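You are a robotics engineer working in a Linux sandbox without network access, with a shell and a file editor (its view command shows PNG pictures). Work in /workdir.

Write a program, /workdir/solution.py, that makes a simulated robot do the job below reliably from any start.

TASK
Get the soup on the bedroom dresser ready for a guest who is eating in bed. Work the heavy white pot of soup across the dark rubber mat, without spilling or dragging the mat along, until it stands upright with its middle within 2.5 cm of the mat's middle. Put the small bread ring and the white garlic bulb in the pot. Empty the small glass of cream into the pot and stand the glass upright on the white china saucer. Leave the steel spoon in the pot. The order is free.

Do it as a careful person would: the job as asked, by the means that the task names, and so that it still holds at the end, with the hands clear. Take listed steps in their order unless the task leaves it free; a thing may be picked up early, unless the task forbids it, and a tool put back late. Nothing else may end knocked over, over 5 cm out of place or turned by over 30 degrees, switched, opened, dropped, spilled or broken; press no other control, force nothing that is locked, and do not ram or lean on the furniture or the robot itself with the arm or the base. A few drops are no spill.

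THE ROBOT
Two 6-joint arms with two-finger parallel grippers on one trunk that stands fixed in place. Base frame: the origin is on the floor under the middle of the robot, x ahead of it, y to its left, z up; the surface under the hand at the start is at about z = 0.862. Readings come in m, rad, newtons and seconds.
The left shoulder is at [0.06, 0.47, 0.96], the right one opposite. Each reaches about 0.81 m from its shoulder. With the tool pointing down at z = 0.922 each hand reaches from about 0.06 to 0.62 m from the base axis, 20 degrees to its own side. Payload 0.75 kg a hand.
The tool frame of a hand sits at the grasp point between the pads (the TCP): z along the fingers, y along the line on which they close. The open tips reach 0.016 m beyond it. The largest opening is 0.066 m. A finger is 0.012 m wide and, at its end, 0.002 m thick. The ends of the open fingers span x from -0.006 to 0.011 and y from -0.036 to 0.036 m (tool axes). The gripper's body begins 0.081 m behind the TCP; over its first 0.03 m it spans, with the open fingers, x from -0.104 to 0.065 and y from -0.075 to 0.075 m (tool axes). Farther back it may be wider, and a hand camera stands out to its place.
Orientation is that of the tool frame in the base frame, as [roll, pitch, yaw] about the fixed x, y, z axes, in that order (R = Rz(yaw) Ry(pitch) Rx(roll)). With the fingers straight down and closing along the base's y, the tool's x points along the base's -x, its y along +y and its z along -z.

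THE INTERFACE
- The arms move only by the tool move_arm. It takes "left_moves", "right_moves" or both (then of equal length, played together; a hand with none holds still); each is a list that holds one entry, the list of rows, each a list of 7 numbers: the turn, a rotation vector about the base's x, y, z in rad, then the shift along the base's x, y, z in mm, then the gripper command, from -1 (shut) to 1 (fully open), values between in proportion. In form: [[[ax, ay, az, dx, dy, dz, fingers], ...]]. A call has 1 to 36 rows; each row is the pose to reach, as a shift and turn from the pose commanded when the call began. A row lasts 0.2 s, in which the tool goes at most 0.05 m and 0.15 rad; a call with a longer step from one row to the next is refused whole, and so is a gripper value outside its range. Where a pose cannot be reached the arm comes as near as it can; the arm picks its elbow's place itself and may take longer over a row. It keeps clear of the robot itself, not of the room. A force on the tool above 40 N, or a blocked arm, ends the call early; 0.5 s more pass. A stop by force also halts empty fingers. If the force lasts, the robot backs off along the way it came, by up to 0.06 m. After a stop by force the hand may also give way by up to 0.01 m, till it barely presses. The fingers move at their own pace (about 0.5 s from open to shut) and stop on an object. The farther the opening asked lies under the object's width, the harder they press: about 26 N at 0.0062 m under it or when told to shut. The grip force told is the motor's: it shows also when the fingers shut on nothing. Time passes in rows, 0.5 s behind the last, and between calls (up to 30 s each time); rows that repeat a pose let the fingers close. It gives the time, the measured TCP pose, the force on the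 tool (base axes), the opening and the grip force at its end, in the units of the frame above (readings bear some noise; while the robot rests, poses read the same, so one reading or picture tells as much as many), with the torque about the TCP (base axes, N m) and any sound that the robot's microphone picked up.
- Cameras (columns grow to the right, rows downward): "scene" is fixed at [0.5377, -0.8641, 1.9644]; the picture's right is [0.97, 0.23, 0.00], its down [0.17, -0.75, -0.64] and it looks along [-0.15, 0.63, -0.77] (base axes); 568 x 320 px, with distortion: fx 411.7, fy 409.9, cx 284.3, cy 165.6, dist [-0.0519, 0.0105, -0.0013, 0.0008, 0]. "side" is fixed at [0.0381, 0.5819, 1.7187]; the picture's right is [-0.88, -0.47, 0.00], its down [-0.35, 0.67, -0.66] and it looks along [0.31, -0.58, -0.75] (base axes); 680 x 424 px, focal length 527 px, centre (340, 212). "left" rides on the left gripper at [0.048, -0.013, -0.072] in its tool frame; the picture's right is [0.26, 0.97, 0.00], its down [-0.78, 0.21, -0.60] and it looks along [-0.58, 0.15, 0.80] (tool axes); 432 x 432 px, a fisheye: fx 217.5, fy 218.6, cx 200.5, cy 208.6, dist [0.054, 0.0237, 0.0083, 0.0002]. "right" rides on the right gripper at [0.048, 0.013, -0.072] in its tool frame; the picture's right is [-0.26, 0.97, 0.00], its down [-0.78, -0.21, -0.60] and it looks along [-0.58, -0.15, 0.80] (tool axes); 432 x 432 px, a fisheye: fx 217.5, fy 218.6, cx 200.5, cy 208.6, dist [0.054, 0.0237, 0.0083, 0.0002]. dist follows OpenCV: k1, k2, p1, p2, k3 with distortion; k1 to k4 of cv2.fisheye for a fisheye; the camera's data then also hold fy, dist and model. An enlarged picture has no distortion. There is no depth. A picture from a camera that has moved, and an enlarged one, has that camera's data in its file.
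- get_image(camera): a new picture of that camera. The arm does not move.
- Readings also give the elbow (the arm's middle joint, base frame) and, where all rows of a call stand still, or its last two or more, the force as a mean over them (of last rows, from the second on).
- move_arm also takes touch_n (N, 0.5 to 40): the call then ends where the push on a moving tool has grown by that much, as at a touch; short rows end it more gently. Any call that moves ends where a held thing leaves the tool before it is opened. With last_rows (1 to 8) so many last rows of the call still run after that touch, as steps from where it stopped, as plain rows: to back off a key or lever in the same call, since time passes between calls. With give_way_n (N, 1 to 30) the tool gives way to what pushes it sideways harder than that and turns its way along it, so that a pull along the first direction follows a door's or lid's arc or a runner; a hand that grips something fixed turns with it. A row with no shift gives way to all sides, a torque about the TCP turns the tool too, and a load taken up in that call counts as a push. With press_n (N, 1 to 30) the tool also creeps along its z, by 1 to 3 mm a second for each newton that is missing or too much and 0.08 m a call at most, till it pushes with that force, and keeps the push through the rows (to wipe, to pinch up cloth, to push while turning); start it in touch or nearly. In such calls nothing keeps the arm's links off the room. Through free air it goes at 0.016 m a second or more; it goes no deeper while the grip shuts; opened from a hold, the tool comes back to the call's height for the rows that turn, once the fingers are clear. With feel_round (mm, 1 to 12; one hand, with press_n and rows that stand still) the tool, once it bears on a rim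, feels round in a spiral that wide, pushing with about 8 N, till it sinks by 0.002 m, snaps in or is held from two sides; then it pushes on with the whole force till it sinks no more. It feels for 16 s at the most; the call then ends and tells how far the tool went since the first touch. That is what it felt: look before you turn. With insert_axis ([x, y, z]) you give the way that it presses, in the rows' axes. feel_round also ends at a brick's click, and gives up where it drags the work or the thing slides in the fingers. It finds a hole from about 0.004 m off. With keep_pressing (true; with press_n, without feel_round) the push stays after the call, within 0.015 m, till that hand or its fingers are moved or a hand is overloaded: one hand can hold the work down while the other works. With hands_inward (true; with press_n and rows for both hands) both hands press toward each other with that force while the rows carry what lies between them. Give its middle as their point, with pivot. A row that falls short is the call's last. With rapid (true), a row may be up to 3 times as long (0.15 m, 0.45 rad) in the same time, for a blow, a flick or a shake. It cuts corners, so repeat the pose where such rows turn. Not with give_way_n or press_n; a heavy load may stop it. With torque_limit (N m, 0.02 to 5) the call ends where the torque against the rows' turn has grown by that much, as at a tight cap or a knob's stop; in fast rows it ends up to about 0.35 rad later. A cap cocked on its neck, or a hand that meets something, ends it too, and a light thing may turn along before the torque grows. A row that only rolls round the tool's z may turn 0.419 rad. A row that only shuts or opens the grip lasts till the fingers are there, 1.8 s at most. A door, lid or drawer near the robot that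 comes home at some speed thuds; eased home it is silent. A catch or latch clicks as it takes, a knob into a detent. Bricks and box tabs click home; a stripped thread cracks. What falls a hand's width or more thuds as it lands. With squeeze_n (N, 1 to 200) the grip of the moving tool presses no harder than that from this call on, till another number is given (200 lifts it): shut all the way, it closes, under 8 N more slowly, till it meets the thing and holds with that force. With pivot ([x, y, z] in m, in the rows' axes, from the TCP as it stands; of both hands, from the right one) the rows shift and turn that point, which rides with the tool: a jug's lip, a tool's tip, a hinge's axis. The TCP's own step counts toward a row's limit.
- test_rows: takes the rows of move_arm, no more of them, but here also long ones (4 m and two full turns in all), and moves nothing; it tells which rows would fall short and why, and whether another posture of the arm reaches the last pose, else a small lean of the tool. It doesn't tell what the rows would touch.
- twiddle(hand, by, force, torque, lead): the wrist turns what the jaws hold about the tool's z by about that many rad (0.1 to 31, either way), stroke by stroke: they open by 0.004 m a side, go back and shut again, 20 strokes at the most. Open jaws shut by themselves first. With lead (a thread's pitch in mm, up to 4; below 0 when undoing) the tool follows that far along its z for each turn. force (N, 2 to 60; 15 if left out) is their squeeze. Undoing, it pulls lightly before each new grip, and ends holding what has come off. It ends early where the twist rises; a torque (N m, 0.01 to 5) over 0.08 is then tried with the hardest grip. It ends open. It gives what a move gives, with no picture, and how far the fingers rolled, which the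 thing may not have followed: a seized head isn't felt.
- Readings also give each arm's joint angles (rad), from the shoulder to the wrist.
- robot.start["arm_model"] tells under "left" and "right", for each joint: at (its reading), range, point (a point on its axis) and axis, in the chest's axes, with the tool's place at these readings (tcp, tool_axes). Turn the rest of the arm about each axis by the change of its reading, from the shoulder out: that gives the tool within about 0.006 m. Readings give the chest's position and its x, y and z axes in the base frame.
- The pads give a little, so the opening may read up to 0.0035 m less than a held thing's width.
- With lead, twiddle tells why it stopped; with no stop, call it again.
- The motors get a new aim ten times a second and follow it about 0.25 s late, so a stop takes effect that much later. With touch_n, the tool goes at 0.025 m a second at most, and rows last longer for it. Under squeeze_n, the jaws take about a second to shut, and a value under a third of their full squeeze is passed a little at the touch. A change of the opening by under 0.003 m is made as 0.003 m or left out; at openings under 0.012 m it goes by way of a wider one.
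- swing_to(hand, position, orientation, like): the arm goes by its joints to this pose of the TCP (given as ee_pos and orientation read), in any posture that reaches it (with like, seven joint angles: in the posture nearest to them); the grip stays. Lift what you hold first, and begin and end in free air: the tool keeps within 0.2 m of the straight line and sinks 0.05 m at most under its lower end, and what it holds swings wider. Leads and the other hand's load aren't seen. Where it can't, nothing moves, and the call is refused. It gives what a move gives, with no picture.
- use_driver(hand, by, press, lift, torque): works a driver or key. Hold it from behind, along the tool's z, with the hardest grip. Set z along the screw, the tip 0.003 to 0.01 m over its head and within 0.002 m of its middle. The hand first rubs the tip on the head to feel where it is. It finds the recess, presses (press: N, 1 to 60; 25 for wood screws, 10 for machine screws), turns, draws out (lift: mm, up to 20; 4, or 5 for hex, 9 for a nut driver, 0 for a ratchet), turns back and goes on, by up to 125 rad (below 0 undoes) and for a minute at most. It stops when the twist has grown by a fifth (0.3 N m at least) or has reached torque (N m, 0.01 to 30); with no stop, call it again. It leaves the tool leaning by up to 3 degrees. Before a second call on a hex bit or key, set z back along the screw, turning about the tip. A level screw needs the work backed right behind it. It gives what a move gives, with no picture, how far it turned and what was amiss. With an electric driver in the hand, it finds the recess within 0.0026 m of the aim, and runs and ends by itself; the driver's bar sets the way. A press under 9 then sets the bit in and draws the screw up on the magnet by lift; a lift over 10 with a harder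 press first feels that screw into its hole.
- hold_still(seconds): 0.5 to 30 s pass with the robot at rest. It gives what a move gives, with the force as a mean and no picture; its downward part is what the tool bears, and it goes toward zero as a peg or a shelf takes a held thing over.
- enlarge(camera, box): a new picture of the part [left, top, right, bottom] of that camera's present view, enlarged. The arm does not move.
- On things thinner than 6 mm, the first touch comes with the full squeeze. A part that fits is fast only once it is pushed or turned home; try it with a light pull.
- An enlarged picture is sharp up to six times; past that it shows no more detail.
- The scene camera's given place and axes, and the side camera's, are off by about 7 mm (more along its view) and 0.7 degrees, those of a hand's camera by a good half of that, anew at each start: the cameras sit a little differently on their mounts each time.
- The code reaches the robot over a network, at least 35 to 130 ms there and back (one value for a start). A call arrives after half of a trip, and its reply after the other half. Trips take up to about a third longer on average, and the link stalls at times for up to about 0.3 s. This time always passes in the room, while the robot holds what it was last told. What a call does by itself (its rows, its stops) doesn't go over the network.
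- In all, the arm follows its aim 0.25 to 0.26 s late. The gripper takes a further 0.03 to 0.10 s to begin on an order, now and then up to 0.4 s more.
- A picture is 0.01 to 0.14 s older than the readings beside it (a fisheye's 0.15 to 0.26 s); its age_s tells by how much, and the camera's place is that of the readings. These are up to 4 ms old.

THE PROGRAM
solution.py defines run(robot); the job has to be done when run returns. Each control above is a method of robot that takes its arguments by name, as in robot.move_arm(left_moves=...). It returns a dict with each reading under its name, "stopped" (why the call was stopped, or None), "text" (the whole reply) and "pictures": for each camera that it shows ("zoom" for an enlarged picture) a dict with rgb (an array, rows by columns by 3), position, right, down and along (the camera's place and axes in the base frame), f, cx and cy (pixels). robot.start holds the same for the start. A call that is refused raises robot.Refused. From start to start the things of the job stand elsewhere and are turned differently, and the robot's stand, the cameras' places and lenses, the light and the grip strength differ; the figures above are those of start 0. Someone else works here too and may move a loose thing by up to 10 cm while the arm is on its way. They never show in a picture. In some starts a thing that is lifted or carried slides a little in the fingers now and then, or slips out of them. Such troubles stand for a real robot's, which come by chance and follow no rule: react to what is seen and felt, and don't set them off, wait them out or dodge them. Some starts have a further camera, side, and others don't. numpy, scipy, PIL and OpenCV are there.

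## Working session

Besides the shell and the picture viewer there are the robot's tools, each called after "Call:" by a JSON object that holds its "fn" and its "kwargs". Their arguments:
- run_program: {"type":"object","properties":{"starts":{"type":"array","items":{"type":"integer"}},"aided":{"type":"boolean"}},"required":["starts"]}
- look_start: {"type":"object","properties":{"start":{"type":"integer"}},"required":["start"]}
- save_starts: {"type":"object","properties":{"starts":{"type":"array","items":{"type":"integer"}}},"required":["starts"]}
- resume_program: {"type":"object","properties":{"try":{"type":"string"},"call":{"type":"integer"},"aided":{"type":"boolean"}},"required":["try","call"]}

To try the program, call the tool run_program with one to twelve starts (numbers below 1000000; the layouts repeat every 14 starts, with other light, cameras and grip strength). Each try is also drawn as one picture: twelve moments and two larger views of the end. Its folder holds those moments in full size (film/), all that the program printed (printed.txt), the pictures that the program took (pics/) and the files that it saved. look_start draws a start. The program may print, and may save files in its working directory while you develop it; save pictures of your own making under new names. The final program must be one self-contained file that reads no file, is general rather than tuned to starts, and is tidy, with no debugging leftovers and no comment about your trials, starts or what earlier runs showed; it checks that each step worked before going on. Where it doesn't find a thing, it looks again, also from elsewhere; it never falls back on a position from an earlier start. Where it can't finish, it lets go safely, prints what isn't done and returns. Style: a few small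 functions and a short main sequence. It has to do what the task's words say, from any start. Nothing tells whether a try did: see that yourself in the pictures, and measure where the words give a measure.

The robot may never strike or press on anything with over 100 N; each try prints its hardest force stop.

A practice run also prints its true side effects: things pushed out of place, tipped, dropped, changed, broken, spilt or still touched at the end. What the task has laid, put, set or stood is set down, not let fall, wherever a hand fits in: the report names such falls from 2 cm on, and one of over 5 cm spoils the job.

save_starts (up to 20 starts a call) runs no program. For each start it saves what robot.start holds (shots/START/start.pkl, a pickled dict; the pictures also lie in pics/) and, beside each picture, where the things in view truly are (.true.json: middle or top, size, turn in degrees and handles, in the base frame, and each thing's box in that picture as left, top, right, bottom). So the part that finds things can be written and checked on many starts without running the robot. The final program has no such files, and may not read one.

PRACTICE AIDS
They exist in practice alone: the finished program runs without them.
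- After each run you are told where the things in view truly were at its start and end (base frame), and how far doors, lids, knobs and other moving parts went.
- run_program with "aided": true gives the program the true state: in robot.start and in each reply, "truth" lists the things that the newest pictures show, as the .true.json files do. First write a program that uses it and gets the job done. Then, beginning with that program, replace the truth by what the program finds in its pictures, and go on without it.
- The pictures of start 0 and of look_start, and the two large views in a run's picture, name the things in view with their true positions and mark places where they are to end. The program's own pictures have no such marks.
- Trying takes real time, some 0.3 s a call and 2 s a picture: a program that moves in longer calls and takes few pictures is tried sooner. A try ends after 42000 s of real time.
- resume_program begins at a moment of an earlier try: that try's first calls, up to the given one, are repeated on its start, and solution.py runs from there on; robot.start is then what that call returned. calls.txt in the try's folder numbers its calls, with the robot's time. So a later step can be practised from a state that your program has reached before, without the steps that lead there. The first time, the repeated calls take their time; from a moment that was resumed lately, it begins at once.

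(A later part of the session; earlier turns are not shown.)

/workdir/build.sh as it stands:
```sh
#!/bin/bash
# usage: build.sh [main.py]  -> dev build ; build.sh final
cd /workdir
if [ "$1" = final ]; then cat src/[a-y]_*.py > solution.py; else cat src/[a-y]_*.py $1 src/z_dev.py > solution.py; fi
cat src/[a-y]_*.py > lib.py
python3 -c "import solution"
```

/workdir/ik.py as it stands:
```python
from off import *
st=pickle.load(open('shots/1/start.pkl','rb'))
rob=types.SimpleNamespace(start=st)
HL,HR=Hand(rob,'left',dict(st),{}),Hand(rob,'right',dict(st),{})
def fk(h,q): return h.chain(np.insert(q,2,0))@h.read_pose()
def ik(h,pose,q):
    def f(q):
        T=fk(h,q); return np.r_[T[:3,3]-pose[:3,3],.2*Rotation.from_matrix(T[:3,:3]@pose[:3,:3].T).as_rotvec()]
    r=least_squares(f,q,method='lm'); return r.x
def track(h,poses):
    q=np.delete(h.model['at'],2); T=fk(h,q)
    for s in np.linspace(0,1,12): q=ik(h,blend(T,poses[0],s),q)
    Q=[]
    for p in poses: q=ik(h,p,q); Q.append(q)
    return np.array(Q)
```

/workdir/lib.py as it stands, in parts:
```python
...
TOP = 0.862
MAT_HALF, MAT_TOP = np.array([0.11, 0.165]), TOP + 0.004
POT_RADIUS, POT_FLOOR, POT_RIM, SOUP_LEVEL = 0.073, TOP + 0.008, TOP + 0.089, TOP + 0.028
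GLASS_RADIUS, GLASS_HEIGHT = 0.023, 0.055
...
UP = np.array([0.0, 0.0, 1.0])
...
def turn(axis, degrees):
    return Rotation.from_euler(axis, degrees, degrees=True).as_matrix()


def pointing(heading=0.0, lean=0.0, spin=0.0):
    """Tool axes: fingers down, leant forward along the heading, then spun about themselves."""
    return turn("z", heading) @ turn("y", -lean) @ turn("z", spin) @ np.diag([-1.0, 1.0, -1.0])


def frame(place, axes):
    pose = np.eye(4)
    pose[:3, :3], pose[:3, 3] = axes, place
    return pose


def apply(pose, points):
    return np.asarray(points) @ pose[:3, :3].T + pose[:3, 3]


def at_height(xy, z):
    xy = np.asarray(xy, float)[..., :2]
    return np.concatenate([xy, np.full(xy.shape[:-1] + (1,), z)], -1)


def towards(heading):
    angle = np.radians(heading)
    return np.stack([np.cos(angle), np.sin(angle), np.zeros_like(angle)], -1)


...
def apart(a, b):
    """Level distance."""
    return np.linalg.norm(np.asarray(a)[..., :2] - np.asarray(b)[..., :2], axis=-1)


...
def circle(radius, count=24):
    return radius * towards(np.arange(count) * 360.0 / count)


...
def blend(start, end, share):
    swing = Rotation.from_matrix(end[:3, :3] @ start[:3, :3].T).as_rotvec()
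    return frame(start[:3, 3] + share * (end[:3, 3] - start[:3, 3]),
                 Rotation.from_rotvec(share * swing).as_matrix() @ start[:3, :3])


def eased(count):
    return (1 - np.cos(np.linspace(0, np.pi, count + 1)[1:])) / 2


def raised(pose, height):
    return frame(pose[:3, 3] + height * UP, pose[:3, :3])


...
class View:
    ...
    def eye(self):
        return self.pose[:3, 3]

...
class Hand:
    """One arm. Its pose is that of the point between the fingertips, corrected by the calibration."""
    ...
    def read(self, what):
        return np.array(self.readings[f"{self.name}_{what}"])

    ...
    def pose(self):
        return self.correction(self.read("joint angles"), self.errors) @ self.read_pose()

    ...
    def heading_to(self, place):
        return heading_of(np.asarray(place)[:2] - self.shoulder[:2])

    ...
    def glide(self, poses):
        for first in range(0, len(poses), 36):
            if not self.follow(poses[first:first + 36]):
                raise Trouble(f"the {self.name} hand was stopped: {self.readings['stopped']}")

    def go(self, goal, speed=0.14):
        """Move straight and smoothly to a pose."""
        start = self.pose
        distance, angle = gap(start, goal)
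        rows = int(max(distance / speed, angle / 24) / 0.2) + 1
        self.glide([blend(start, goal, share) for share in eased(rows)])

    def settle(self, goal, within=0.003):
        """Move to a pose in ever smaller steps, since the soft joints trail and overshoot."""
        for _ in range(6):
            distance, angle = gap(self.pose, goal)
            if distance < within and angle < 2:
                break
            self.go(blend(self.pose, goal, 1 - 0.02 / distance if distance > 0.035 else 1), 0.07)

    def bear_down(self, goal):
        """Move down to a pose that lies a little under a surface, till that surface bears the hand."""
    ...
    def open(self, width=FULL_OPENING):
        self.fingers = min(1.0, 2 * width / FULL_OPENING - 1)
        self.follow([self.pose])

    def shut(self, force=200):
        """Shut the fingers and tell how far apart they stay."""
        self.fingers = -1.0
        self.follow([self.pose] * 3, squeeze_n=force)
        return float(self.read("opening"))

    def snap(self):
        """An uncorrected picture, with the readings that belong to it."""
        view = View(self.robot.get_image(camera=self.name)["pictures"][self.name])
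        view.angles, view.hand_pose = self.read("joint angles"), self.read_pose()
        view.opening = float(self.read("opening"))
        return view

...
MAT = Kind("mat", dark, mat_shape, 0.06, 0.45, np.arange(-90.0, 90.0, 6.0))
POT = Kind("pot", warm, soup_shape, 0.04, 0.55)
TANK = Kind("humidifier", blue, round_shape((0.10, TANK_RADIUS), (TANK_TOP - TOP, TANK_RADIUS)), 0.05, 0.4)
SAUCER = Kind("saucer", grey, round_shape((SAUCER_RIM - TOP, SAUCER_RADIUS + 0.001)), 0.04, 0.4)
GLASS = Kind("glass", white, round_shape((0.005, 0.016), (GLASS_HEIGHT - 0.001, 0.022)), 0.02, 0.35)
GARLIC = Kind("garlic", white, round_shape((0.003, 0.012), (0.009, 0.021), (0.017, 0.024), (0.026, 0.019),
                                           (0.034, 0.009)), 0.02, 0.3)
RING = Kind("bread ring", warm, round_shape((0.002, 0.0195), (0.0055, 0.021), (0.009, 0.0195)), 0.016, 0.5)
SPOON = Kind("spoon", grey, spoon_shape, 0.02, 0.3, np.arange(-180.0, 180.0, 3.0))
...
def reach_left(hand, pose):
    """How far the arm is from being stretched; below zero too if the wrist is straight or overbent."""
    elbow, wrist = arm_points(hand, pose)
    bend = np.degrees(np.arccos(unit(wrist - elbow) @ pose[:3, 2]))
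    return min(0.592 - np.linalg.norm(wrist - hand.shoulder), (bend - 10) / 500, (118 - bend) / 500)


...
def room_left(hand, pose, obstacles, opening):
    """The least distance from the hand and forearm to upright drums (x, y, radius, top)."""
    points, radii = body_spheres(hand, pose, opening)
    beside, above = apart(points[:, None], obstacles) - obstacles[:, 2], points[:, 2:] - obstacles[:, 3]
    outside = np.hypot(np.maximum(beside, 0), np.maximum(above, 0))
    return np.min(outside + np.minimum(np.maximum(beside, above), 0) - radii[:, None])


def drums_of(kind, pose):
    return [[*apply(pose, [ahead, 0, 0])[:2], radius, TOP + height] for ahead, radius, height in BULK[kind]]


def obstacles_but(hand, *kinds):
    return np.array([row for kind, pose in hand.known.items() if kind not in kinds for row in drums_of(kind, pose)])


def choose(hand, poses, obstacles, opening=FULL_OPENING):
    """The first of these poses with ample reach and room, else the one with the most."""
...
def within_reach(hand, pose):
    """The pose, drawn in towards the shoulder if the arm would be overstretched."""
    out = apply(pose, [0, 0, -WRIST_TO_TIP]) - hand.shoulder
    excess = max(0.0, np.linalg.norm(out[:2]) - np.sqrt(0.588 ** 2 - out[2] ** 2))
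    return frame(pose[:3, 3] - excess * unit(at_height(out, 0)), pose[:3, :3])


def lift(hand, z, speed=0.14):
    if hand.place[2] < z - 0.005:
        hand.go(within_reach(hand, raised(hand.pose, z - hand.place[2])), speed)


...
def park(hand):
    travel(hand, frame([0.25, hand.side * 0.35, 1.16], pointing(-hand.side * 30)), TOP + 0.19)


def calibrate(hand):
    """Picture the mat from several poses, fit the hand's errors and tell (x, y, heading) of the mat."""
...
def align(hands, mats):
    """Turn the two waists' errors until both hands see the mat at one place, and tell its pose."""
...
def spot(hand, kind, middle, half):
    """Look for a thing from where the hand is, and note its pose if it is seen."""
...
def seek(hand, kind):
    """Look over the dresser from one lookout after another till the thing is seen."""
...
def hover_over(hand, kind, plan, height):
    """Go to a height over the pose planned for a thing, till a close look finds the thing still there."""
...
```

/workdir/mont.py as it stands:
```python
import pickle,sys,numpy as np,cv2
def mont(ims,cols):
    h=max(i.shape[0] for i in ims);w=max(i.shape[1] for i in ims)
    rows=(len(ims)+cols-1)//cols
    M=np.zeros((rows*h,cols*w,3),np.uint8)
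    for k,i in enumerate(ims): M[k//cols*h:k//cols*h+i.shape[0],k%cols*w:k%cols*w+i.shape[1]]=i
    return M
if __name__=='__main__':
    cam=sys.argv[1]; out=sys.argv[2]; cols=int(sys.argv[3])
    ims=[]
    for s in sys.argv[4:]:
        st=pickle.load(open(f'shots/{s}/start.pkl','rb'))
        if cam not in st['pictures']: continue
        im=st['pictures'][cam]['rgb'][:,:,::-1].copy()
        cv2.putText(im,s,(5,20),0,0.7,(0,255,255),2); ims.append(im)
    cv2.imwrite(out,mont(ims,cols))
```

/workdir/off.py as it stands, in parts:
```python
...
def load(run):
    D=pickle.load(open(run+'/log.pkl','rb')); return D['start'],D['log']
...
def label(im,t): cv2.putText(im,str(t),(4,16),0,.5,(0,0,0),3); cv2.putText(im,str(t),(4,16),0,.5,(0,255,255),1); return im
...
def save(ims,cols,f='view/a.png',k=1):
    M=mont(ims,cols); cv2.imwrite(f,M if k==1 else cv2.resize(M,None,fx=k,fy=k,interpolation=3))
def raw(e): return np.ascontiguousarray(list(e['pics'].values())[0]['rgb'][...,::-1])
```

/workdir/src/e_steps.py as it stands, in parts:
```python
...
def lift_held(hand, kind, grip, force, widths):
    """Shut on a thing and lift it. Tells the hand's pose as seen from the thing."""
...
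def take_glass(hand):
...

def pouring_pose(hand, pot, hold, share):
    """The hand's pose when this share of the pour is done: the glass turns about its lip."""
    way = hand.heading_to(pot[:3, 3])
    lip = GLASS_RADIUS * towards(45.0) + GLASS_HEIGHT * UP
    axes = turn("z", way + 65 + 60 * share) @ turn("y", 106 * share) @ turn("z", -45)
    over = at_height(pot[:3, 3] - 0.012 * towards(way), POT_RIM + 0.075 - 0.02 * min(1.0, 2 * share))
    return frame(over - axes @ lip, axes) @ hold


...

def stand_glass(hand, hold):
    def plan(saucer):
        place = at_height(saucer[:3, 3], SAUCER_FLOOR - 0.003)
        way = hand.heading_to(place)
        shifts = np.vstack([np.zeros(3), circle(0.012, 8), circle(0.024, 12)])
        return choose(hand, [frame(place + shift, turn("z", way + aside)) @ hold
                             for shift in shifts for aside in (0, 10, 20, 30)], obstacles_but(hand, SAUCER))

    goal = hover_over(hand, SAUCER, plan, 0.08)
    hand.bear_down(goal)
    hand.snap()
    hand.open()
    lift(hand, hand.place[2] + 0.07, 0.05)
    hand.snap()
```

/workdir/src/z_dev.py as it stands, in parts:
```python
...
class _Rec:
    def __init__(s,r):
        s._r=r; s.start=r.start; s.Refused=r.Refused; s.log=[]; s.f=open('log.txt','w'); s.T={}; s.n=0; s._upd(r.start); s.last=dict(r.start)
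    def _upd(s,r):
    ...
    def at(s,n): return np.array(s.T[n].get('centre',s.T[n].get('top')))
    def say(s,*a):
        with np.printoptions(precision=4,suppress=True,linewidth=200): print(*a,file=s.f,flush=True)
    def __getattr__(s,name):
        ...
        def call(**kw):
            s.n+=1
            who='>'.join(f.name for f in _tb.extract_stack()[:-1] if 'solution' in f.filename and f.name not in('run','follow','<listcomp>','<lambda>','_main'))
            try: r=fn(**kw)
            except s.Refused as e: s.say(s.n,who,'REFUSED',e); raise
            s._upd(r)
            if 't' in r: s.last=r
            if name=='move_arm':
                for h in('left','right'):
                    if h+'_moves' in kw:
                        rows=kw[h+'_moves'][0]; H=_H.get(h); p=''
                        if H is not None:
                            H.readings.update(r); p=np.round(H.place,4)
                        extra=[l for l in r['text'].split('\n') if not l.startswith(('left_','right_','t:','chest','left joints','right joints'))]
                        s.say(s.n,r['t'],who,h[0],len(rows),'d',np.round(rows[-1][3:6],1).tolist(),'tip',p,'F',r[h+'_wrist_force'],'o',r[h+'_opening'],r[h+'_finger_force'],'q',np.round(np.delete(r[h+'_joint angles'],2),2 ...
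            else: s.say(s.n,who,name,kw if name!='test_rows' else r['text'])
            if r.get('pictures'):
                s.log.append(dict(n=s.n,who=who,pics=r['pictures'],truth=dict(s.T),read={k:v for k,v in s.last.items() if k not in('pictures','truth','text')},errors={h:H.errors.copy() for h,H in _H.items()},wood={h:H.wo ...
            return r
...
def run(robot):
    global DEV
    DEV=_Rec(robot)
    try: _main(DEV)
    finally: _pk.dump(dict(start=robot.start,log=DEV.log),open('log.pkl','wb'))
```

Call:
{"fn": "run_program", "kwargs": {"starts": [0], "aided": true}}

```text
start 0: the program ran to its end; ended at 137 s after 97 calls; force stops 0; side effects: none; picture: runs/006_start0/film.png
truly, at the start (base frame, m): small enamel pot middle [0.42, 0.03, 0.908], turned 0.0 degrees; bar mat middle [0.42, -0.05, 0.864], turned -90.0 degrees; hard bread ring middle [0.375, -0.279, 0.867], turned -116.0 degrees; small pot top [0.42, 0.03, 0.87], turned 0.0 degrees; garlic middle [0.427, -0.381, 0.882], turned 21.0 degrees; small glass middle [0.337, 0.261, 0.89], turned 117.0 degrees; saucer top [0.51, 0.2, 0.866], turned -90.0 degrees; soup spoon middle [0.591, -0.068, 0.866], turned -90.0 degrees; humidifier dial middle [0.375, 0.42, 0.906], turned to 0.0 degrees (shut 0.0, open 90.0); air humidifier middle [0.494, 0.4, 1.009], turned -90.0 degrees; lid middle [0.6, 0.55, 1.055], turned -90.0 degrees; bottle of soft water middle [0.6, 0.55, 0.961], turned -90.0 degrees; radio volume knob middle [0.599, -0.299, 1.445], turned to 0.0 degrees (shut 0.0, open 270.0)
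truly, at the end (base frame, m): small enamel pot middle [0.42, 0.03, 0.908], turned 0.0 degrees; bar mat middle [0.42, -0.05, 0.864], turned -90.0 degrees; hard bread ring middle [0.375, -0.279, 0.867], turned -116.0 degrees; small pot top [0.42, 0.03, 0.87], turned 0.0 degrees; garlic middle [0.427, -0.381, 0.882], turned 21.0 degrees; small glass middle [0.518, 0.196, 0.894], turned 143.0 degrees; saucer top [0.51, 0.2, 0.866], turned -90.0 degrees; soup spoon middle [0.591, -0.068, 0.866], turned -90.0 degrees; humidifier dial middle [0.375, 0.42, 0.906], turned to 0.0 degrees (shut 0.0, open 90.0); air humidifier middle [0.494, 0.4, 1.009], turned -90.0 degrees; battery charger middle [0.525, -0.3, 0.877], turned -90.0 degrees; radio tuning knob middle [0.599, -0.339, 1.445], turned to 0.0 degrees (shut 0.0, open 270.0); radio volume knob middle [0.599, -0.299, 1.445], turned to 0.0 degrees (shut 0.0, open 270.0); phone charging pad middle [0.528, -0.5, 0.867], turned -90.0 degrees; saucer middle [0.51, 0.2, 0.872], turned -90.0 degrees
truly, parts that move: humidifier dial turns from 0 (shut) to 90 (open) degrees: 0 at the start, 0 to 0 on the way, 0 at the end; radio volume knob turns from 0 (shut) to 270 (open) degrees: 0 at the start, 0 to 0 on the way, 0 at the end; battery charger left spring contact slides from 0 (shut) to 4 (open) mm: -0 at the start, -0 to -0 on the way, -0 at the end; battery charger middle spring contact slides from 0 (shut) to 4 (open) mm: -0 at the start, -0 to -0 on the way, -0 at the end; battery charger right spring contact slides from 0 (shut) to 4 (open) mm: -0 at the start, -0 to -0 on the way, -0 at the end; radio tuning knob turns from 0 (shut) to 270 (open) degrees: 0 at the start, 0 to 0 on the way, 0 at the end; left dresser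 top drawer slides from 0 (shut) to 300 (open) mm: 0 at the start, 0 to 0 on the way, 0 at the end
```

```bash
cd /workdir && cat > lg.sh <<'EOF'
#!/bin/bash
# lg.sh run from [to]
awk -v a=$2 -v b=${3:-9999} '{ if ($1 ~ /^[0-9]+$/) n=$1; if (n>=a && n<=b) print }' runs/$1/log.txt | grep -v get_image | sed -E 's/>go>glide//; s/ q \[[^]]*\]//; s/ +/ /g' | cut -c1-${W:-200}
EOF
chmod +x lg.sh; ./lg.sh 006_start0 40
cat > pv.py <<'EOF'
from off import *
# pv.py run from to [cols] [scale] [cam]
st,L=load('runs/'+sys.argv[1]); a,b=int(sys.argv[2]),int(sys.argv[3]); cols=int(sys.argv[4]) if len(sys.argv)>4 else 4; k=float(sys.argv[5]) if len(sys.argv)>5 else .7
ims=[label(raw(e).copy(),'%d %s'%(e['n'],e['who'][:30])) for e in L if a<=e['n']<=b and (len(sys.argv)<7 or sys.argv[6] in e['pics'])]
save(ims,cols,k=k)
EOF
python3 pv.py 006_start0 40 99 5 .65 left
```

```text
41 68.8 calibrate l 9 d [38.5, 226.5, -19.6] tip [0.2802 0.2621 1.0416] F [7.6, -9.2, 6.1] o 0.0661 0.1
43 71.0 calibrate>park>travel>lift l 1 d [0.0, 0.0, 12.5] tip [0.2724 0.2718 1.0482] F [0.8, -3.4, -7.5] o 0.0661 0.0
44 72.8 calibrate>park>travel l 6 d [-22.4, 78.2, 111.8] tip [0.2434 0.3537 1.1732] F [-7.7, 3.6, -11.4] o 0.0661 0.1
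45 76.0 go>glide l 13 d [-43.5, -53.9, -13.2] tip [0.218 0.3058 1.167 ] F [3.2, -0.7, 3.9] o 0.0661 0.1
# locate humidifier 0.50 [0.4792 0.4083] 0.0 err [-15. 8.] z 1.009 yaw -90.0 tilt 0
47 78.3 seek>travel l 8 d [52.0, -135.8, -7.0] tip [0.2633 0.1671 1.1507] F [-6.4, 9.9, -10.3] o 0.0661 0.0
# locate pot 0.93 [0.4144 0.0356] 0.0 err [-6. 6.] z 0.908 yaw 0.0 tilt 0
49 79.3 seek>travel l 1 d [6.7, 2.9, 9.3] tip [0.2696 0.1687 1.1583] F [-5.8, 8.5, -10.8] o 0.0661 0.1
# locate saucer 0.81 [0.4956 0.2067] 0.0 err [-14. 7.] z 0.872 yaw -90.0 tilt 0
51 80.3 seek>travel l 1 d [0.4, 1.3, 1.7] tip [0.2714 0.1699 1.1596] F [-0.5, 0.2, 2.9] o 0.0661 0.0
# locate glass 0.95 [0.3256 0.2633] 0.0 err [-11. 2.] z 0.89 yaw 117.0 tilt 0
53 81.4 take_glass>open l 1 d [0.0, 0.0, 0.0] tip [0.2715 0.1699 1.1596] F [1.4, -0.6, 1.7] o 0.0661 0.1
54 83.3 take_glass>hover_over>travel l 7 d [58.8, 89.7, -147.6] tip [0.3267 0.2523 1.0073] F [9.2, -8.6, 3.1] o 0.0661 0.0
55 84.5 take_glass>hover_over>travel l 3 d [3.6, 7.3, -58.3] tip [0.3307 0.2614 0.9575] F [1.1, 1.9, 7.2] o 0.0661 0.1
# locate glass 0.91 [0.3256 0.265 ] 0.0 err [-11. 4.] z 0.89 yaw 117.0 tilt 0
57 85.7 take_glass>settle l 3 d [-0.4, -0.1, -28.5] tip [0.3302 0.2612 0.9299] F [-0.3, 0.7, 7.0] o 0.0661 0.2
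58 86.7 take_glass>settle l 2 d [0.1, 0.1, -25.9] tip [0.3299 0.2618 0.9031] F [-1.5, -1.6, 7.4] o 0.0661 0.0
59 87.7 take_glass>settle l 2 d [0.4, -0.4, -19.1] tip [0.33 0.2605 0.8852] F [-0.1, -0.8, 7.7] o 0.0661 0.0
60 89.4 take_glass>lift_held>shut l 3 d [0.0, 0.0, 0.0] tip [0.3305 0.261 0.8845] F [-0.2, 1.4, 8.5] o 0.0372 25.9
61 91.2 take_glass>lift_held>lift l 6 d [0.0, 0.0, 30.0] tip [0.3269 0.2636 0.8998] F [2.8, -0.6, -11.9] o 0.0372 26.0
## hold [[-0.8667 0. 0.4989 0.0063]
 [-0.0005 1. -0.0009 0. ]
 [-0.4989 -0.001 -0.8667 0.0225]
 [ 0. 0. 0. 1. ]]
63 93.4 pour>lift l 8 d [0.0, 0.0, 102.2] tip [0.329 0.2622 1.0015] F [2.7, -0.3, -10.6] o 0.0372 26.2
64 97.4 pour l 17 d [61.0, -226.2, -8.0] tip [0.3975 0.0403 1.0016] F [-7.8, 16.2, -6.0] o 0.0372 25.6
# locate pot 0.70 [0.4122 0.0356] 0.0 err [-8. 6.] z 0.908 yaw 0.0 tilt 0
66 98.2 pour>settle l 1 d [-9.7, -4.3, -8.1] tip [0.389 0.0348 0.9983] F [0.7, -0.2, 4.5] o 0.0372 26.1
67 99.0 pour>settle l 1 d [-1.2, 1.2, -4.8] tip [0.3853 0.0339 0.9932] F [-0.9, -0.9, 2.5] o 0.0372 26.4
68 101.9 pour>glide l 12 d [-5.6, -8.0, 2.0] tip [0.3697 0.0246 0.9914] F [-11.2, 15.0, -6.3] o 0.0372 26.2
71 105.0 pour>glide l 12 d [11.4, -8.7, 9.9] tip [0.3766 0.0079 1.002 ] F [4.9, -5.7, 4.4] o 0.0372 25.9
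74 108.1 pour>glide l 12 d [13.8, 4.4, 16.2] tip [0.3894 0.0008 1.0093] F [16.4, -12.7, -2.8] o 0.0372 25.7
77 111.3 pour>glide l 12 d [12.3, 17.7, 23.4] tip [0.4119 0.0139 1.0501] F [13.8, -9.3, -5.7] o 0.0372 25.9
80 114.0 pour>glide l 10 d [0.0, 0.0, 0.0] tip [0.411 0.0136 1.0497] F [13.7, -9.6, -5.3] o 0.0372 26.0
82 120.6 pour>glide l 30 d [-23.3, 22.4, -56.2] tip [0.3934 0.0628 0.9675] F [11.8, -16.3, 0.3] o 0.0372 26.6
84 121.7 stand_glass>hover_over>travel>lift l 2 d [0.0, 0.0, 44.5] tip [0.3938 0.062 1.0084] F [0.9, -1.0, -9.0] o 0.0372 25.5
85 123.7 stand_glass>hover_over>travel l 7 d [108.1, 144.5, 3.6] tip [0.4998 0.2064 1.02 ] F [4.4, -4.4, -3.9] o 0.0372 25.9
86 124.7 stand_glass>hover_over>travel l 2 d [2.1, 0.1, -54.6] tip [0.501 0.2072 0.9858] F [0.7, -1.1, 5.2] o 0.0372 25.7
# locate saucer 0.73 [0.5044 0.2011] 0.0 err [-6. 1.] z 0.872 yaw -90.0 tilt 0
88 126.4 stand_glass>bear_down>settle l 5 d [7.4, -5.6, -64.5] tip [0.5087 0.2022 0.92 ] F [-0.3, -1.3, 5.3] o 0.0372 26.0
89 127.3 stand_glass>bear_down>settle l 2 d [2.0, -2.3, -18.6] tip [0.5098 0.1999 0.9 ] F [0.1, -2.5, 6.2] o 0.0372 26.2
90 128.5 stand_glass>bear_down l 3 d [0.9, -0.0, -14.5] tip [0.512 0.1987 0.8899] F [1.0, -2.1, 7.8] o 0.0372 26.4
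91 129.2 stand_glass>bear_down l 1 d [-1.3, 1.2, -4.5] tip [0.5136 0.1984 0.8895] F [4.6, -5.1, 13.6] o 0.0372 26.0
93 130.2 stand_glass>open l 1 d [0.0, 0.0, 0.0] tip [0.5116 0.1999 0.8823] F [-1.4, 0.1, 3.3] o 0.0661 0.1
94 132.4 stand_glass>lift l 8 d [0.0, 0.0, 70.0] tip [0.507 0.2019 0.9269] F [1.3, -1.6, -9.4] o 0.0661 0.1
96 134.0 park>travel>lift l 5 d [0.0, 0.0, 125.1] tip [0.5095 0.1985 1.0518] F [0.1, -0.1, -7.5] o 0.0661 0.0
97 137.0 park>travel l 12 d [-259.5, 151.5, 108.2] tip [0.2441 0.3507 1.1817] F [0.0, -2.4, -8.2] o 0.0661 0.0
```

View /workdir/view/a.png

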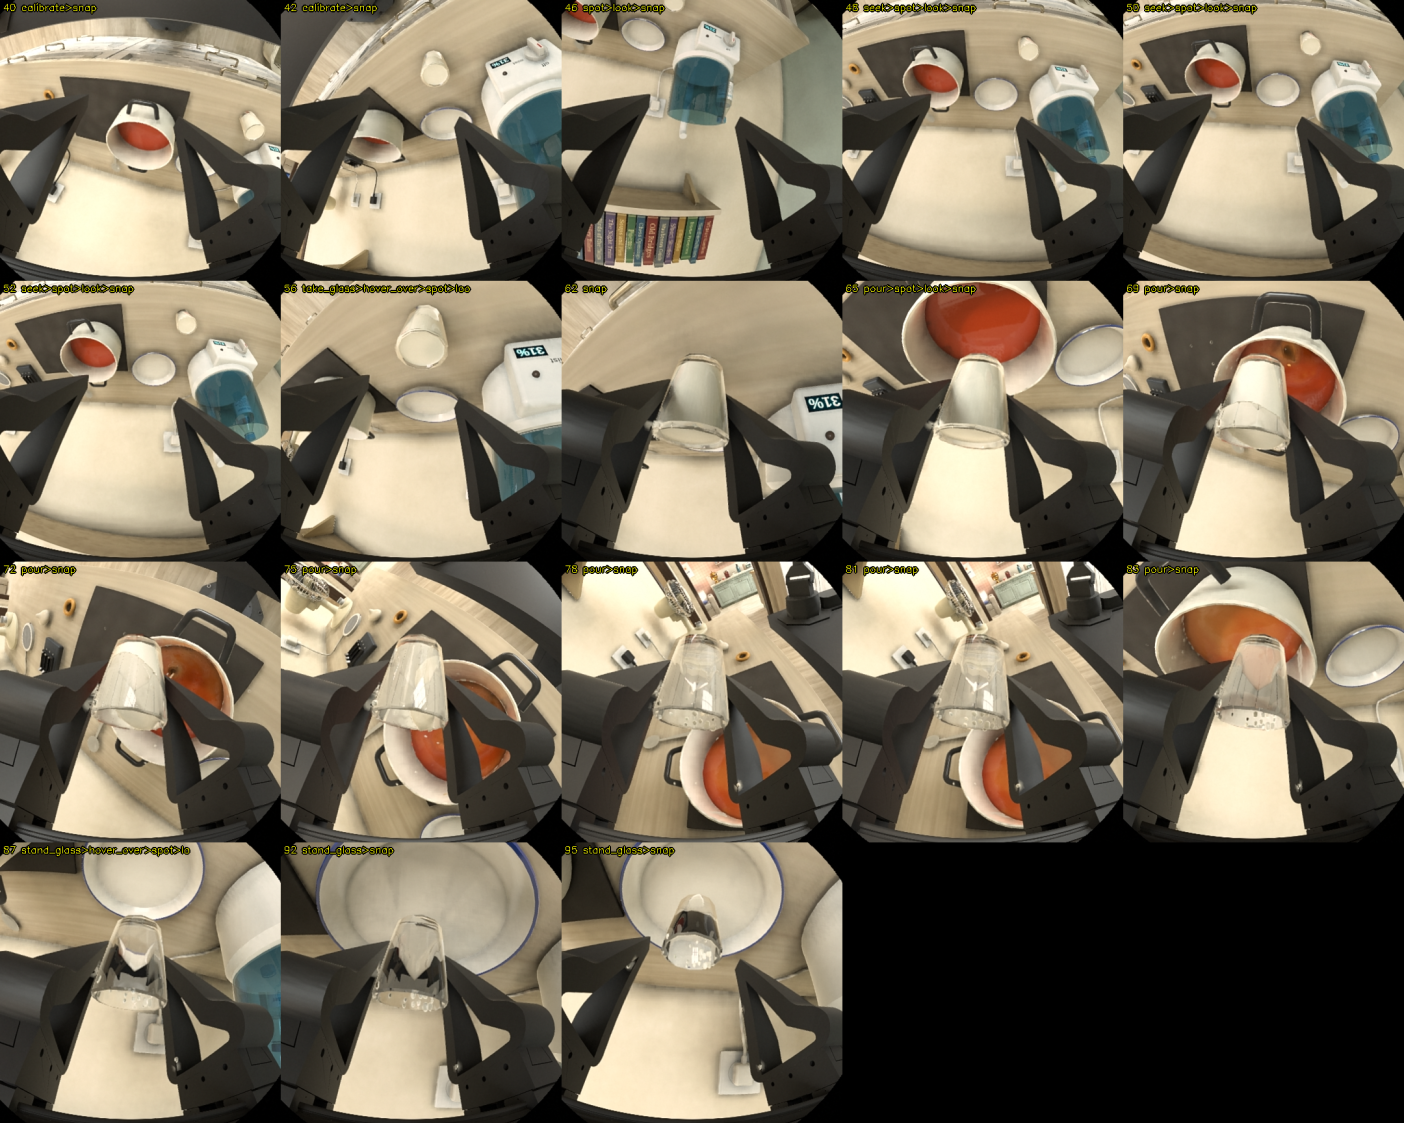

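```bash
cd /workdir && python3 - <<'EOF'
from off import *
st,L=load('runs/006_start0')
ims=[]
for e in L:
    if e['n'] in(70,73,76,79):
        ims.append(label(cv2.resize(raw(e)[100:240,240:380],None,fx=3.08,fy=3.08,interpolation=2),e['n']))
    if e['n'] in(69,72): ims.append(label(raw(e).copy(),e['n']))
save(ims,3)
EOF
```

```text
(no output)
```

View /workdir/view/a.png

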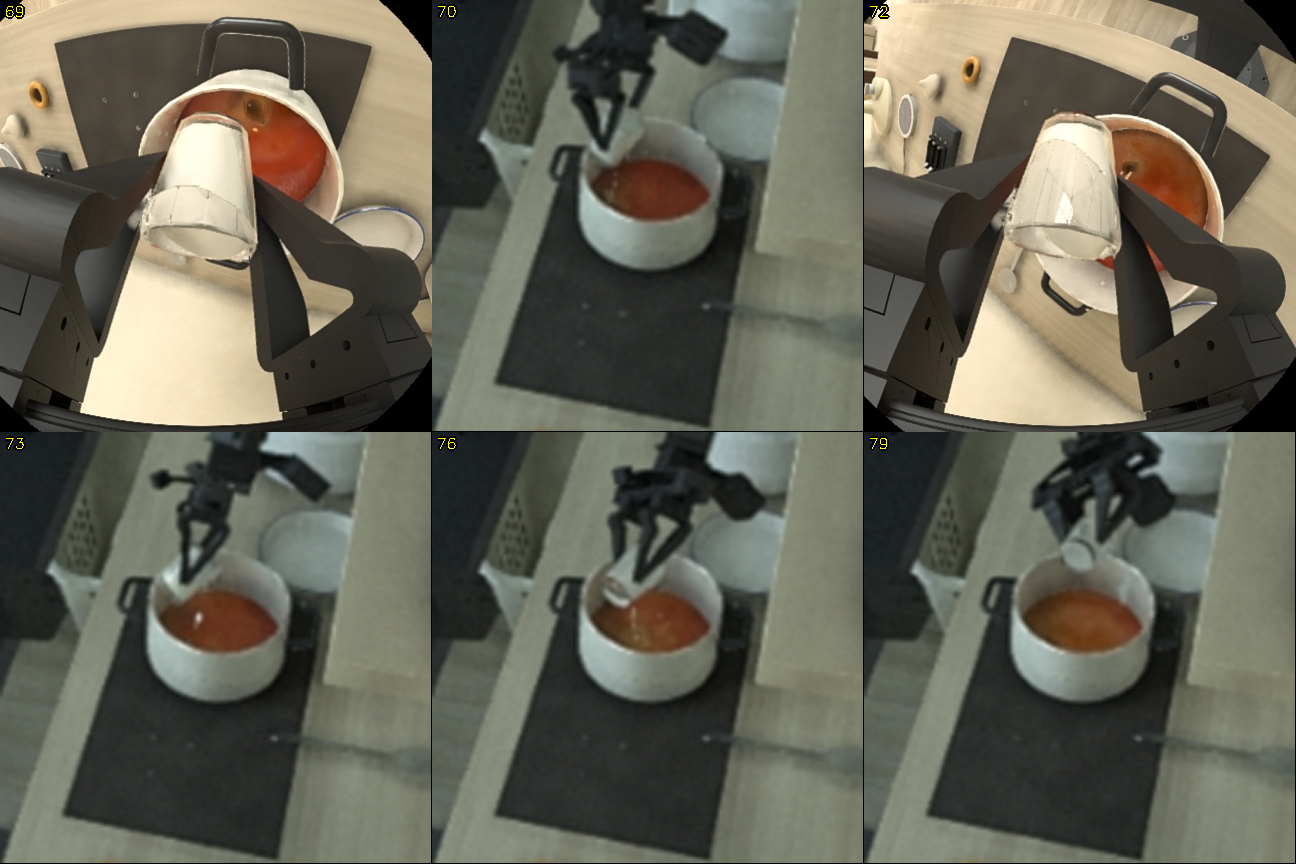

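```bash
cd /workdir && cat > pour3.py <<'EOF'
from ik import *
h=HL
hold=frame([.006,0,.022],pointing(0,30))
def pp(pot,tilt,h0=65,dpsi=60):
    way=h.heading_to(pot)
    spout=way+h0+dpsi*tilt/106
    lip=GLASS_RADIUS*towards(45.)+GLASS_HEIGHT*UP
    axes=turn('z',spout)@turn('y',tilt)@turn('z',-45)
    ahead=np.interp(tilt,(0,40,80),(.018,.018,0)); high=np.interp(tilt,(0,25,70,106),(.04,.025,.03,.06))
    return frame(at_height(pot,POT_RIM+high)-.006*towards(way)+ahead*towards(spout)-axes@lip,axes)@hold
for pot in([.42,.03],[.42,-.02]):
    h.known={POT:frame([*pot,TOP],np.eye(3))}
    ob=np.array(drums_of(POT,h.known[POT])[1:]+[[*(pot+c[:2]),.002,POT_RIM] for c in circle(.071,72)])
    for t in(0,10,20,30,45,60,70,80,90,100,106):
        p=pp(np.array(pot),t); g=apply(p@np.linalg.inv(hold),np.vstack([circle(.017),circle(.023)+.055*UP]))
        gr=np.hypot(apart(g,pot)-.069,np.maximum(g[:,2]-POT_RIM,0)).min()
        print(t,'reach %.3f room %.3f glass %.3f'%(reach_left(h,p),room_left(h,p,ob,.04),gr),p[:3,3])
EOF
python3 pour3.py
```

```text
0 reach 0.081 room 0.033 glass 0.043 [0.4165 0.0303 0.958 ]
10 reach 0.076 room 0.032 glass 0.035 [0.4118 0.0285 0.9558]
20 reach 0.066 room 0.029 glass 0.028 [0.4082 0.0261 0.9544]
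30 reach 0.061 room 0.030 glass 0.023 [0.4058 0.0234 0.9574]
45 reach 0.062 room 0.036 glass 0.022 [0.4029 0.0181 0.9682]
60 reach 0.076 room 0.039 glass 0.024 [0.4001 0.0102 0.9796]
70 reach 0.092 room 0.038 glass 0.026 [0.4002 0.0055 0.9873]
80 reach 0.087 room 0.039 glass 0.038 [0.4017 0.0017 1.0021]
90 reach 0.083 room 0.040 glass 0.055 [0.4062 0.0029 1.0164]
100 reach 0.082 room 0.039 glass 0.073 [0.4106 0.0056 1.0302]
106 reach 0.084 room 0.037 glass 0.082 [0.4131 0.0079 1.0381]
0 reach 0.054 room 0.033 glass 0.043 [ 0.4165 -0.0195  0.958 ]
10 reach 0.039 room 0.032 glass 0.035 [ 0.4118 -0.021   0.9558]
20 reach 0.029 room 0.029 glass 0.028 [ 0.408  -0.0233  0.9544]
30 reach 0.024 room 0.030 glass 0.023 [ 0.4055 -0.0259  0.9574]
45 reach 0.025 room 0.036 glass 0.022 [ 0.4023 -0.031   0.9682]
60 reach 0.040 room 0.039 glass 0.024 [ 0.3991 -0.0387  0.9796]
70 reach 0.055 room 0.038 glass 0.026 [ 0.399  -0.0434  0.9873]
80 reach 0.072 room 0.039 glass 0.038 [ 0.4003 -0.0473  1.0021]
90 reach 0.082 room 0.040 glass 0.055 [ 0.4048 -0.0463  1.0164]
100 reach 0.079 room 0.039 glass 0.073 [ 0.4094 -0.0439  1.0302]
106 reach 0.080 room 0.037 glass 0.082 [ 0.412  -0.0417  1.0381]
```

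```bash
cd /workdir && python3 - <<'EOF'
s=open('src/z_dev.py').read()
s=s.replace("s.log=[];","s.log=[]; s.moves=[];")
s=s.replace("rows=kw[h+'_moves'][0];","rows=kw[h+'_moves'][0]; s.moves.append(dict(n=s.n,hand=h,who=who,rows=rows,read={k:v for k,v in r.items() if k not in('pictures','truth')}));")
s=s.replace("log=DEV.log)","log=DEV.log,moves=DEV.moves)")
open('src/z_dev.py','w').write(s)
s=open('src/e_steps.py').read()
a=s.index("def pouring_pose"); b=s.index("def stand_glass")
s=s[:a]+'''def pouring_pose(hand, pot, hold, tilt):
    """The hand's pose with the glass tilted about its lip, low over the pot."""
    way = hand.heading_to(pot[:3, 3])
    spout = way + 65 + 60 * tilt / 106
    axes = turn("z", spout) @ turn("y", tilt) @ turn("z", -45)
    ahead = np.interp(tilt, (40, 80), (0.018, 0.0)) * towards(spout) - 0.006 * towards(way)
    lip = at_height(pot[:3, 3] + ahead, POT_RIM + np.interp(tilt, (0, 25, 70, 106), (0.04, 0.025, 0.03, 0.06)))
    return frame(lip - axes @ (GLASS_RADIUS * towards(45.0) + GLASS_HEIGHT * UP), axes) @ hold


def pour(hand, hold):
    pot = hand.known[POT]
    lift(hand, TOP + 0.14, 0.07)
    hand.go(raised(pouring_pose(hand, pot, hold, 0), 0.06), 0.07)
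    pot = spot(hand, POT, pot[:3, 3], 0.11)
    hand.settle(pouring_pose(hand, pot, hold, 0), 0.005)
    for a, b in ((0, 45), (45, 75), (75, 106)):
        hand.glide([pouring_pose(hand, pot, hold, tilt) for tilt in np.linspace(a, b, 13)[1:]])
        DEV.say('## want', pouring_pose(hand, pot, hold, b)[:3, 3]); hand.snap()
    hand.glide([hand.pose] * 10)
    hand.glide([raised(pouring_pose(hand, pot, hold, 106 * (1 - share)), 0.07 * share) for share in eased(30)])
    hand.snap()


'''+s[b:]+'''# ---------------------------------------------------------------- the pot

def pull_pot(hand):
    goal = hand.known[MAT][:3, 3]

    def plan(pot):
        wall = apply(pot, [0, hand.side * (POT_RADIUS - 0.002), POT_RIM - TOP - 0.03])
        return frame(wall, pot[:3, :3] @ turn("x", -hand.side * 3) @ pointing(0, 15))

    hand.open(0.036)
    grip = hover_over(hand, POT, plan, 0.09)
    pot = hand.known[POT][:3, 3]
    hand.settle(raised(grip, 0.045), 0.005)
    hand.settle(grip, 0.004)
    hand.shut()
    end = frame(at_height(grip[:3, 3] + goal - pot, hand.place[2]), hand.pose[:3, :3])
    for _ in range(12):
        left = apart(hand.place, end[:3, 3])
        if left < 0.003:
            break
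        hand.go(blend(hand.pose, end, min(1, 0.022 / left)), 0.02)
        hand.snap(); DEV.say('##', DEV.at('small enamel pot'), DEV.at('bar mat'), DEV.T['bar mat']['yaw'], DEV.T['small enamel pot']['tilt'])
    hand.open(0.036)
    lift(hand, TOP + 0.16, 0.07)
    spot(hand, POT, goal, 0.1)


# ---------------------------------------------------------------- the bread ring and the garlic

def take_food(hand, kind, height, widths):
    def plan(food):
        place = food[:3, 3] + height * UP
        return choose(hand, [frame(place, pointing(hand.heading_to(place), lean, spin)) for lean in (0, 15, 30)
                             for spin in (0, 20, -20, 40, -40, 60, -60, 80, -80)], obstacles_but(hand, kind))

    hand.open()
    grip = hover_over(hand, kind, plan, 0.08)
    hand.settle(raised(grip, 0.04), 0.004)
    hand.settle(grip, 0.002)
    return lift_held(hand, kind, grip, 10, widths)


def lay_in_pot(hand, hold, ahead, lean, height):
    def plan(pot):
        way = hand.heading_to(pot[:3, 3])
        return frame(at_height(pot[:3, 3] + ahead * towards(way), POT_FLOOR + height + hold[2, 3]), pointing(way, lean))

    goal = hover_over(hand, POT, plan, 0.12)
    for back in (0.09, 0.05, 0.0):
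        hand.settle(within_reach(hand, frame(apply(goal, [0, 0, -back]), goal[:3, :3])), 0.004)
    hand.snap()
    hand.open(hand.read("opening") + 0.009)
    hand.snap()
    hand.settle(within_reach(hand, frame(apply(goal, [0, 0, -0.1]), goal[:3, :3])), 0.02)
    hand.snap()


# ---------------------------------------------------------------- the spoon

def take_spoon(hand):
    def plan(spoon):
        return choose(hand, [spoon @ frame([-back, 0, -0.003], turn("x", roll) @ pointing(0, lean))
                             for roll in (0, 4, 8) for back in (0.1, 0.09) for lean in (20, 25, 15, 30)],
                      obstacles_but(hand, SPOON), 0.03)

    hand.open(0.03)
    grip = hover_over(hand, SPOON, plan, 0.08)
    hand.bear_down(grip)
    hand.snap()
    hold = lift_held(hand, SPOON, grip, 200, (0.002, 0.014))
    hand.snap()
    return hold


def lay_spoon_aside(hand, hold):
    mat = hand.known[MAT]
    spoon = mat @ frame([MAT_HALF[0] + 0.14, hand.side * (MAT_HALF[1] - 0.03), 0], np.eye(3))
    goal = spoon @ hold
    hand.go(raised(goal, 0.03), 0.07)
    hand.bear_down(raised(goal, -0.003))
    hand.snap()
    hand.open(0.03)
    hand.known[SPOON] = spoon
    lift(hand, TOP + 0.08, 0.07)
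    spot(hand, SPOON, spoon[:3, 3], .1)


def stand_spoon(hand, hold):
    def spoon_pose(pot, height, slope):
        way = hand.heading_to(pot[:3, 3])
        tip = frame(at_height(pot[:3, 3] + 0.052 * towards(way), POT_FLOOR + height), turn("z", way) @ turn("y", slope))
        return tip @ frame([-0.03, 0, -0.004], np.eye(3)) @ hold

    hover_over(hand, POT, lambda pot: spoon_pose(pot, 0.11, 10), 0.0)
    for height, slope in ((0.08, 14), (0.045, 24), (0.012, 33)):
        hand.settle(spoon_pose(hand.known[POT], height, slope), 0.004)
        hand.snap(); DEV.say('##', DEV.T['soup spoon'])
    hand.open(0.025)
    hand.snap(); DEV.say('##', DEV.T['soup spoon'])
    lift(hand, TOP + 0.16, 0.05)
    hand.snap(); DEV.say('##', DEV.T['soup spoon'])


'''
open('src/e_steps.py','w').write(s)
EOF
cat > p4.py <<'EOF'
def run(robot):
    rd,known=dict(robot.start),{}; L,R=Hand(robot,'left',rd,known),Hand(robot,'right',rd,known)
    known[MAT]=align((R,L),[calibrate(R),calibrate(L)])
    seek(L,TANK)
    seek(L,POT); seek(L,SAUCER); seek(L,GLASS)
    hold=take_glass(L)
    pour(L,hold); stand_glass(L,hold); park(L)
    lay_spoon_aside(R,take_spoon(R))
    pull_pot(R)
    seek(R,GARLIC); seek(R,RING)
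    lay_in_pot(R,take_food(R,RING,.002,(.025,.05)),.02,12,.012)
    lay_in_pot(R,take_food(R,GARLIC,.011,(.03,.056)),-.005,3,.014)
    stand_spoon(R,take_spoon(R)); seek(R,POT); park(R)
EOF
./build.sh p4.py
```

```text
(no output)
```

Call:
{"fn": "run_program", "kwargs": {"starts": [0], "aided": true}}

```text
start 0: the program crashed; ended at 296 s after 225 calls; force stops 0; side effects: garlic is still touched; picture: runs/007_start0/film.png
truly, at the start (base frame, m): small enamel pot middle [0.42, 0.03, 0.908], turned 0.0 degrees; bar mat middle [0.42, -0.05, 0.864], turned -90.0 degrees; hard bread ring middle [0.375, -0.279, 0.867], turned -116.0 degrees; small pot top [0.42, 0.03, 0.87], turned 0.0 degrees; garlic middle [0.427, -0.381, 0.882], turned 21.0 degrees; small glass middle [0.337, 0.261, 0.89], turned 117.0 degrees; saucer top [0.51, 0.2, 0.866], turned -90.0 degrees; soup spoon middle [0.591, -0.068, 0.866], turned -90.0 degrees; humidifier dial middle [0.375, 0.42, 0.906], turned to 0.0 degrees (shut 0.0, open 90.0); air humidifier middle [0.494, 0.4, 1.009], turned -90.0 degrees; lid middle [0.6, 0.55, 1.055], turned -90.0 degrees; bottle of soft water middle [0.6, 0.55, 0.961], turned -90.0 degrees; radio volume knob middle [0.599, -0.299, 1.445], turned to 0.0 degrees (shut 0.0, open 270.0)
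truly, at the end (base frame, m): small enamel pot middle [0.421, -0.042, 0.908], turned 0.0 degrees; bar mat middle [0.42, -0.051, 0.864], turned -90.0 degrees; hard bread ring middle [0.431, -0.022, 0.888], turned -107.0 degrees; small pot top [0.421, -0.042, 0.87], turned 0.0 degrees; garlic middle [0.279, -0.167, 1.158], turned 24.0 degrees; small glass middle [0.522, 0.196, 0.894], turned 144.0 degrees; saucer top [0.51, 0.2, 0.866], turned -90.0 degrees; soup spoon middle [0.616, -0.179, 0.866], turned -89.0 degrees; humidifier dial middle [0.375, 0.42, 0.906], turned to 0.0 degrees (shut 0.0, open 90.0); air humidifier middle [0.494, 0.4, 1.009], turned -90.0 degrees; battery charger middle [0.525, -0.3, 0.877], turned -90.0 degrees; saucer middle [0.51, 0.2, 0.872], turned -90.0 degrees; radio volume knob middle [0.599, -0.299, 1.445], turned to 0.0 degrees (shut 0.0, open 270.0)
truly, parts that move: humidifier dial turns from 0 (shut) to 90 (open) degrees: 0 at the start, 0 to 0 on the way, 0 at the end; radio volume knob turns from 0 (shut) to 270 (open) degrees: 0 at the start, 0 to 0 on the way, 0 at the end; battery charger left spring contact slides from 0 (shut) to 4 (open) mm: -0 at the start, -0 to -0 on the way, -0 at the end; battery charger middle spring contact slides from 0 (shut) to 4 (open) mm: -0 at the start, -0 to -0 on the way, -0 at the end; battery charger right spring contact slides from 0 (shut) to 4 (open) mm: -0 at the start, -0 to -0 on the way, -0 at the end; radio tuning knob turns from 0 (shut) to 270 (open) degrees: 0 at the start, 0 to 0 on the way, 0 at the end; left dresser top drawer slides from 0 (shut) to 300 (open) mm: 0 at the start, 0 to 0 on the way, 0 at the end; desk fan vanes turns from 0 (shut) to 180 (open) degrees: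 0 at the start, 0 to 0 on the way, 0 at the end
Traceback (most recent call last):
  File "solution.py", line 905, in run
    try: _main(DEV)
         ~~~~~^^^^^
  File "solution.py", line 852, in run
    lay_in_pot(R,take_food(R,GARLIC,.011,(.03,.056)),-.005,3,.014)
    ~~~~~~~~~~^^^^^^^^^^^^^^^^^^^^^^^^^^^^^^^^^^^^^^^^^^^^^^^^^^^^
  File "solution.py", line 785, in lay_in_pot
    goal = hover_over(hand, POT, plan, 0.12)
  File "solution.py", line 664, in hover_over
    raise Trouble(f"the {kind.name} is not seen clearly")
<run_path>.Trouble: the pot is not seen clearly
```

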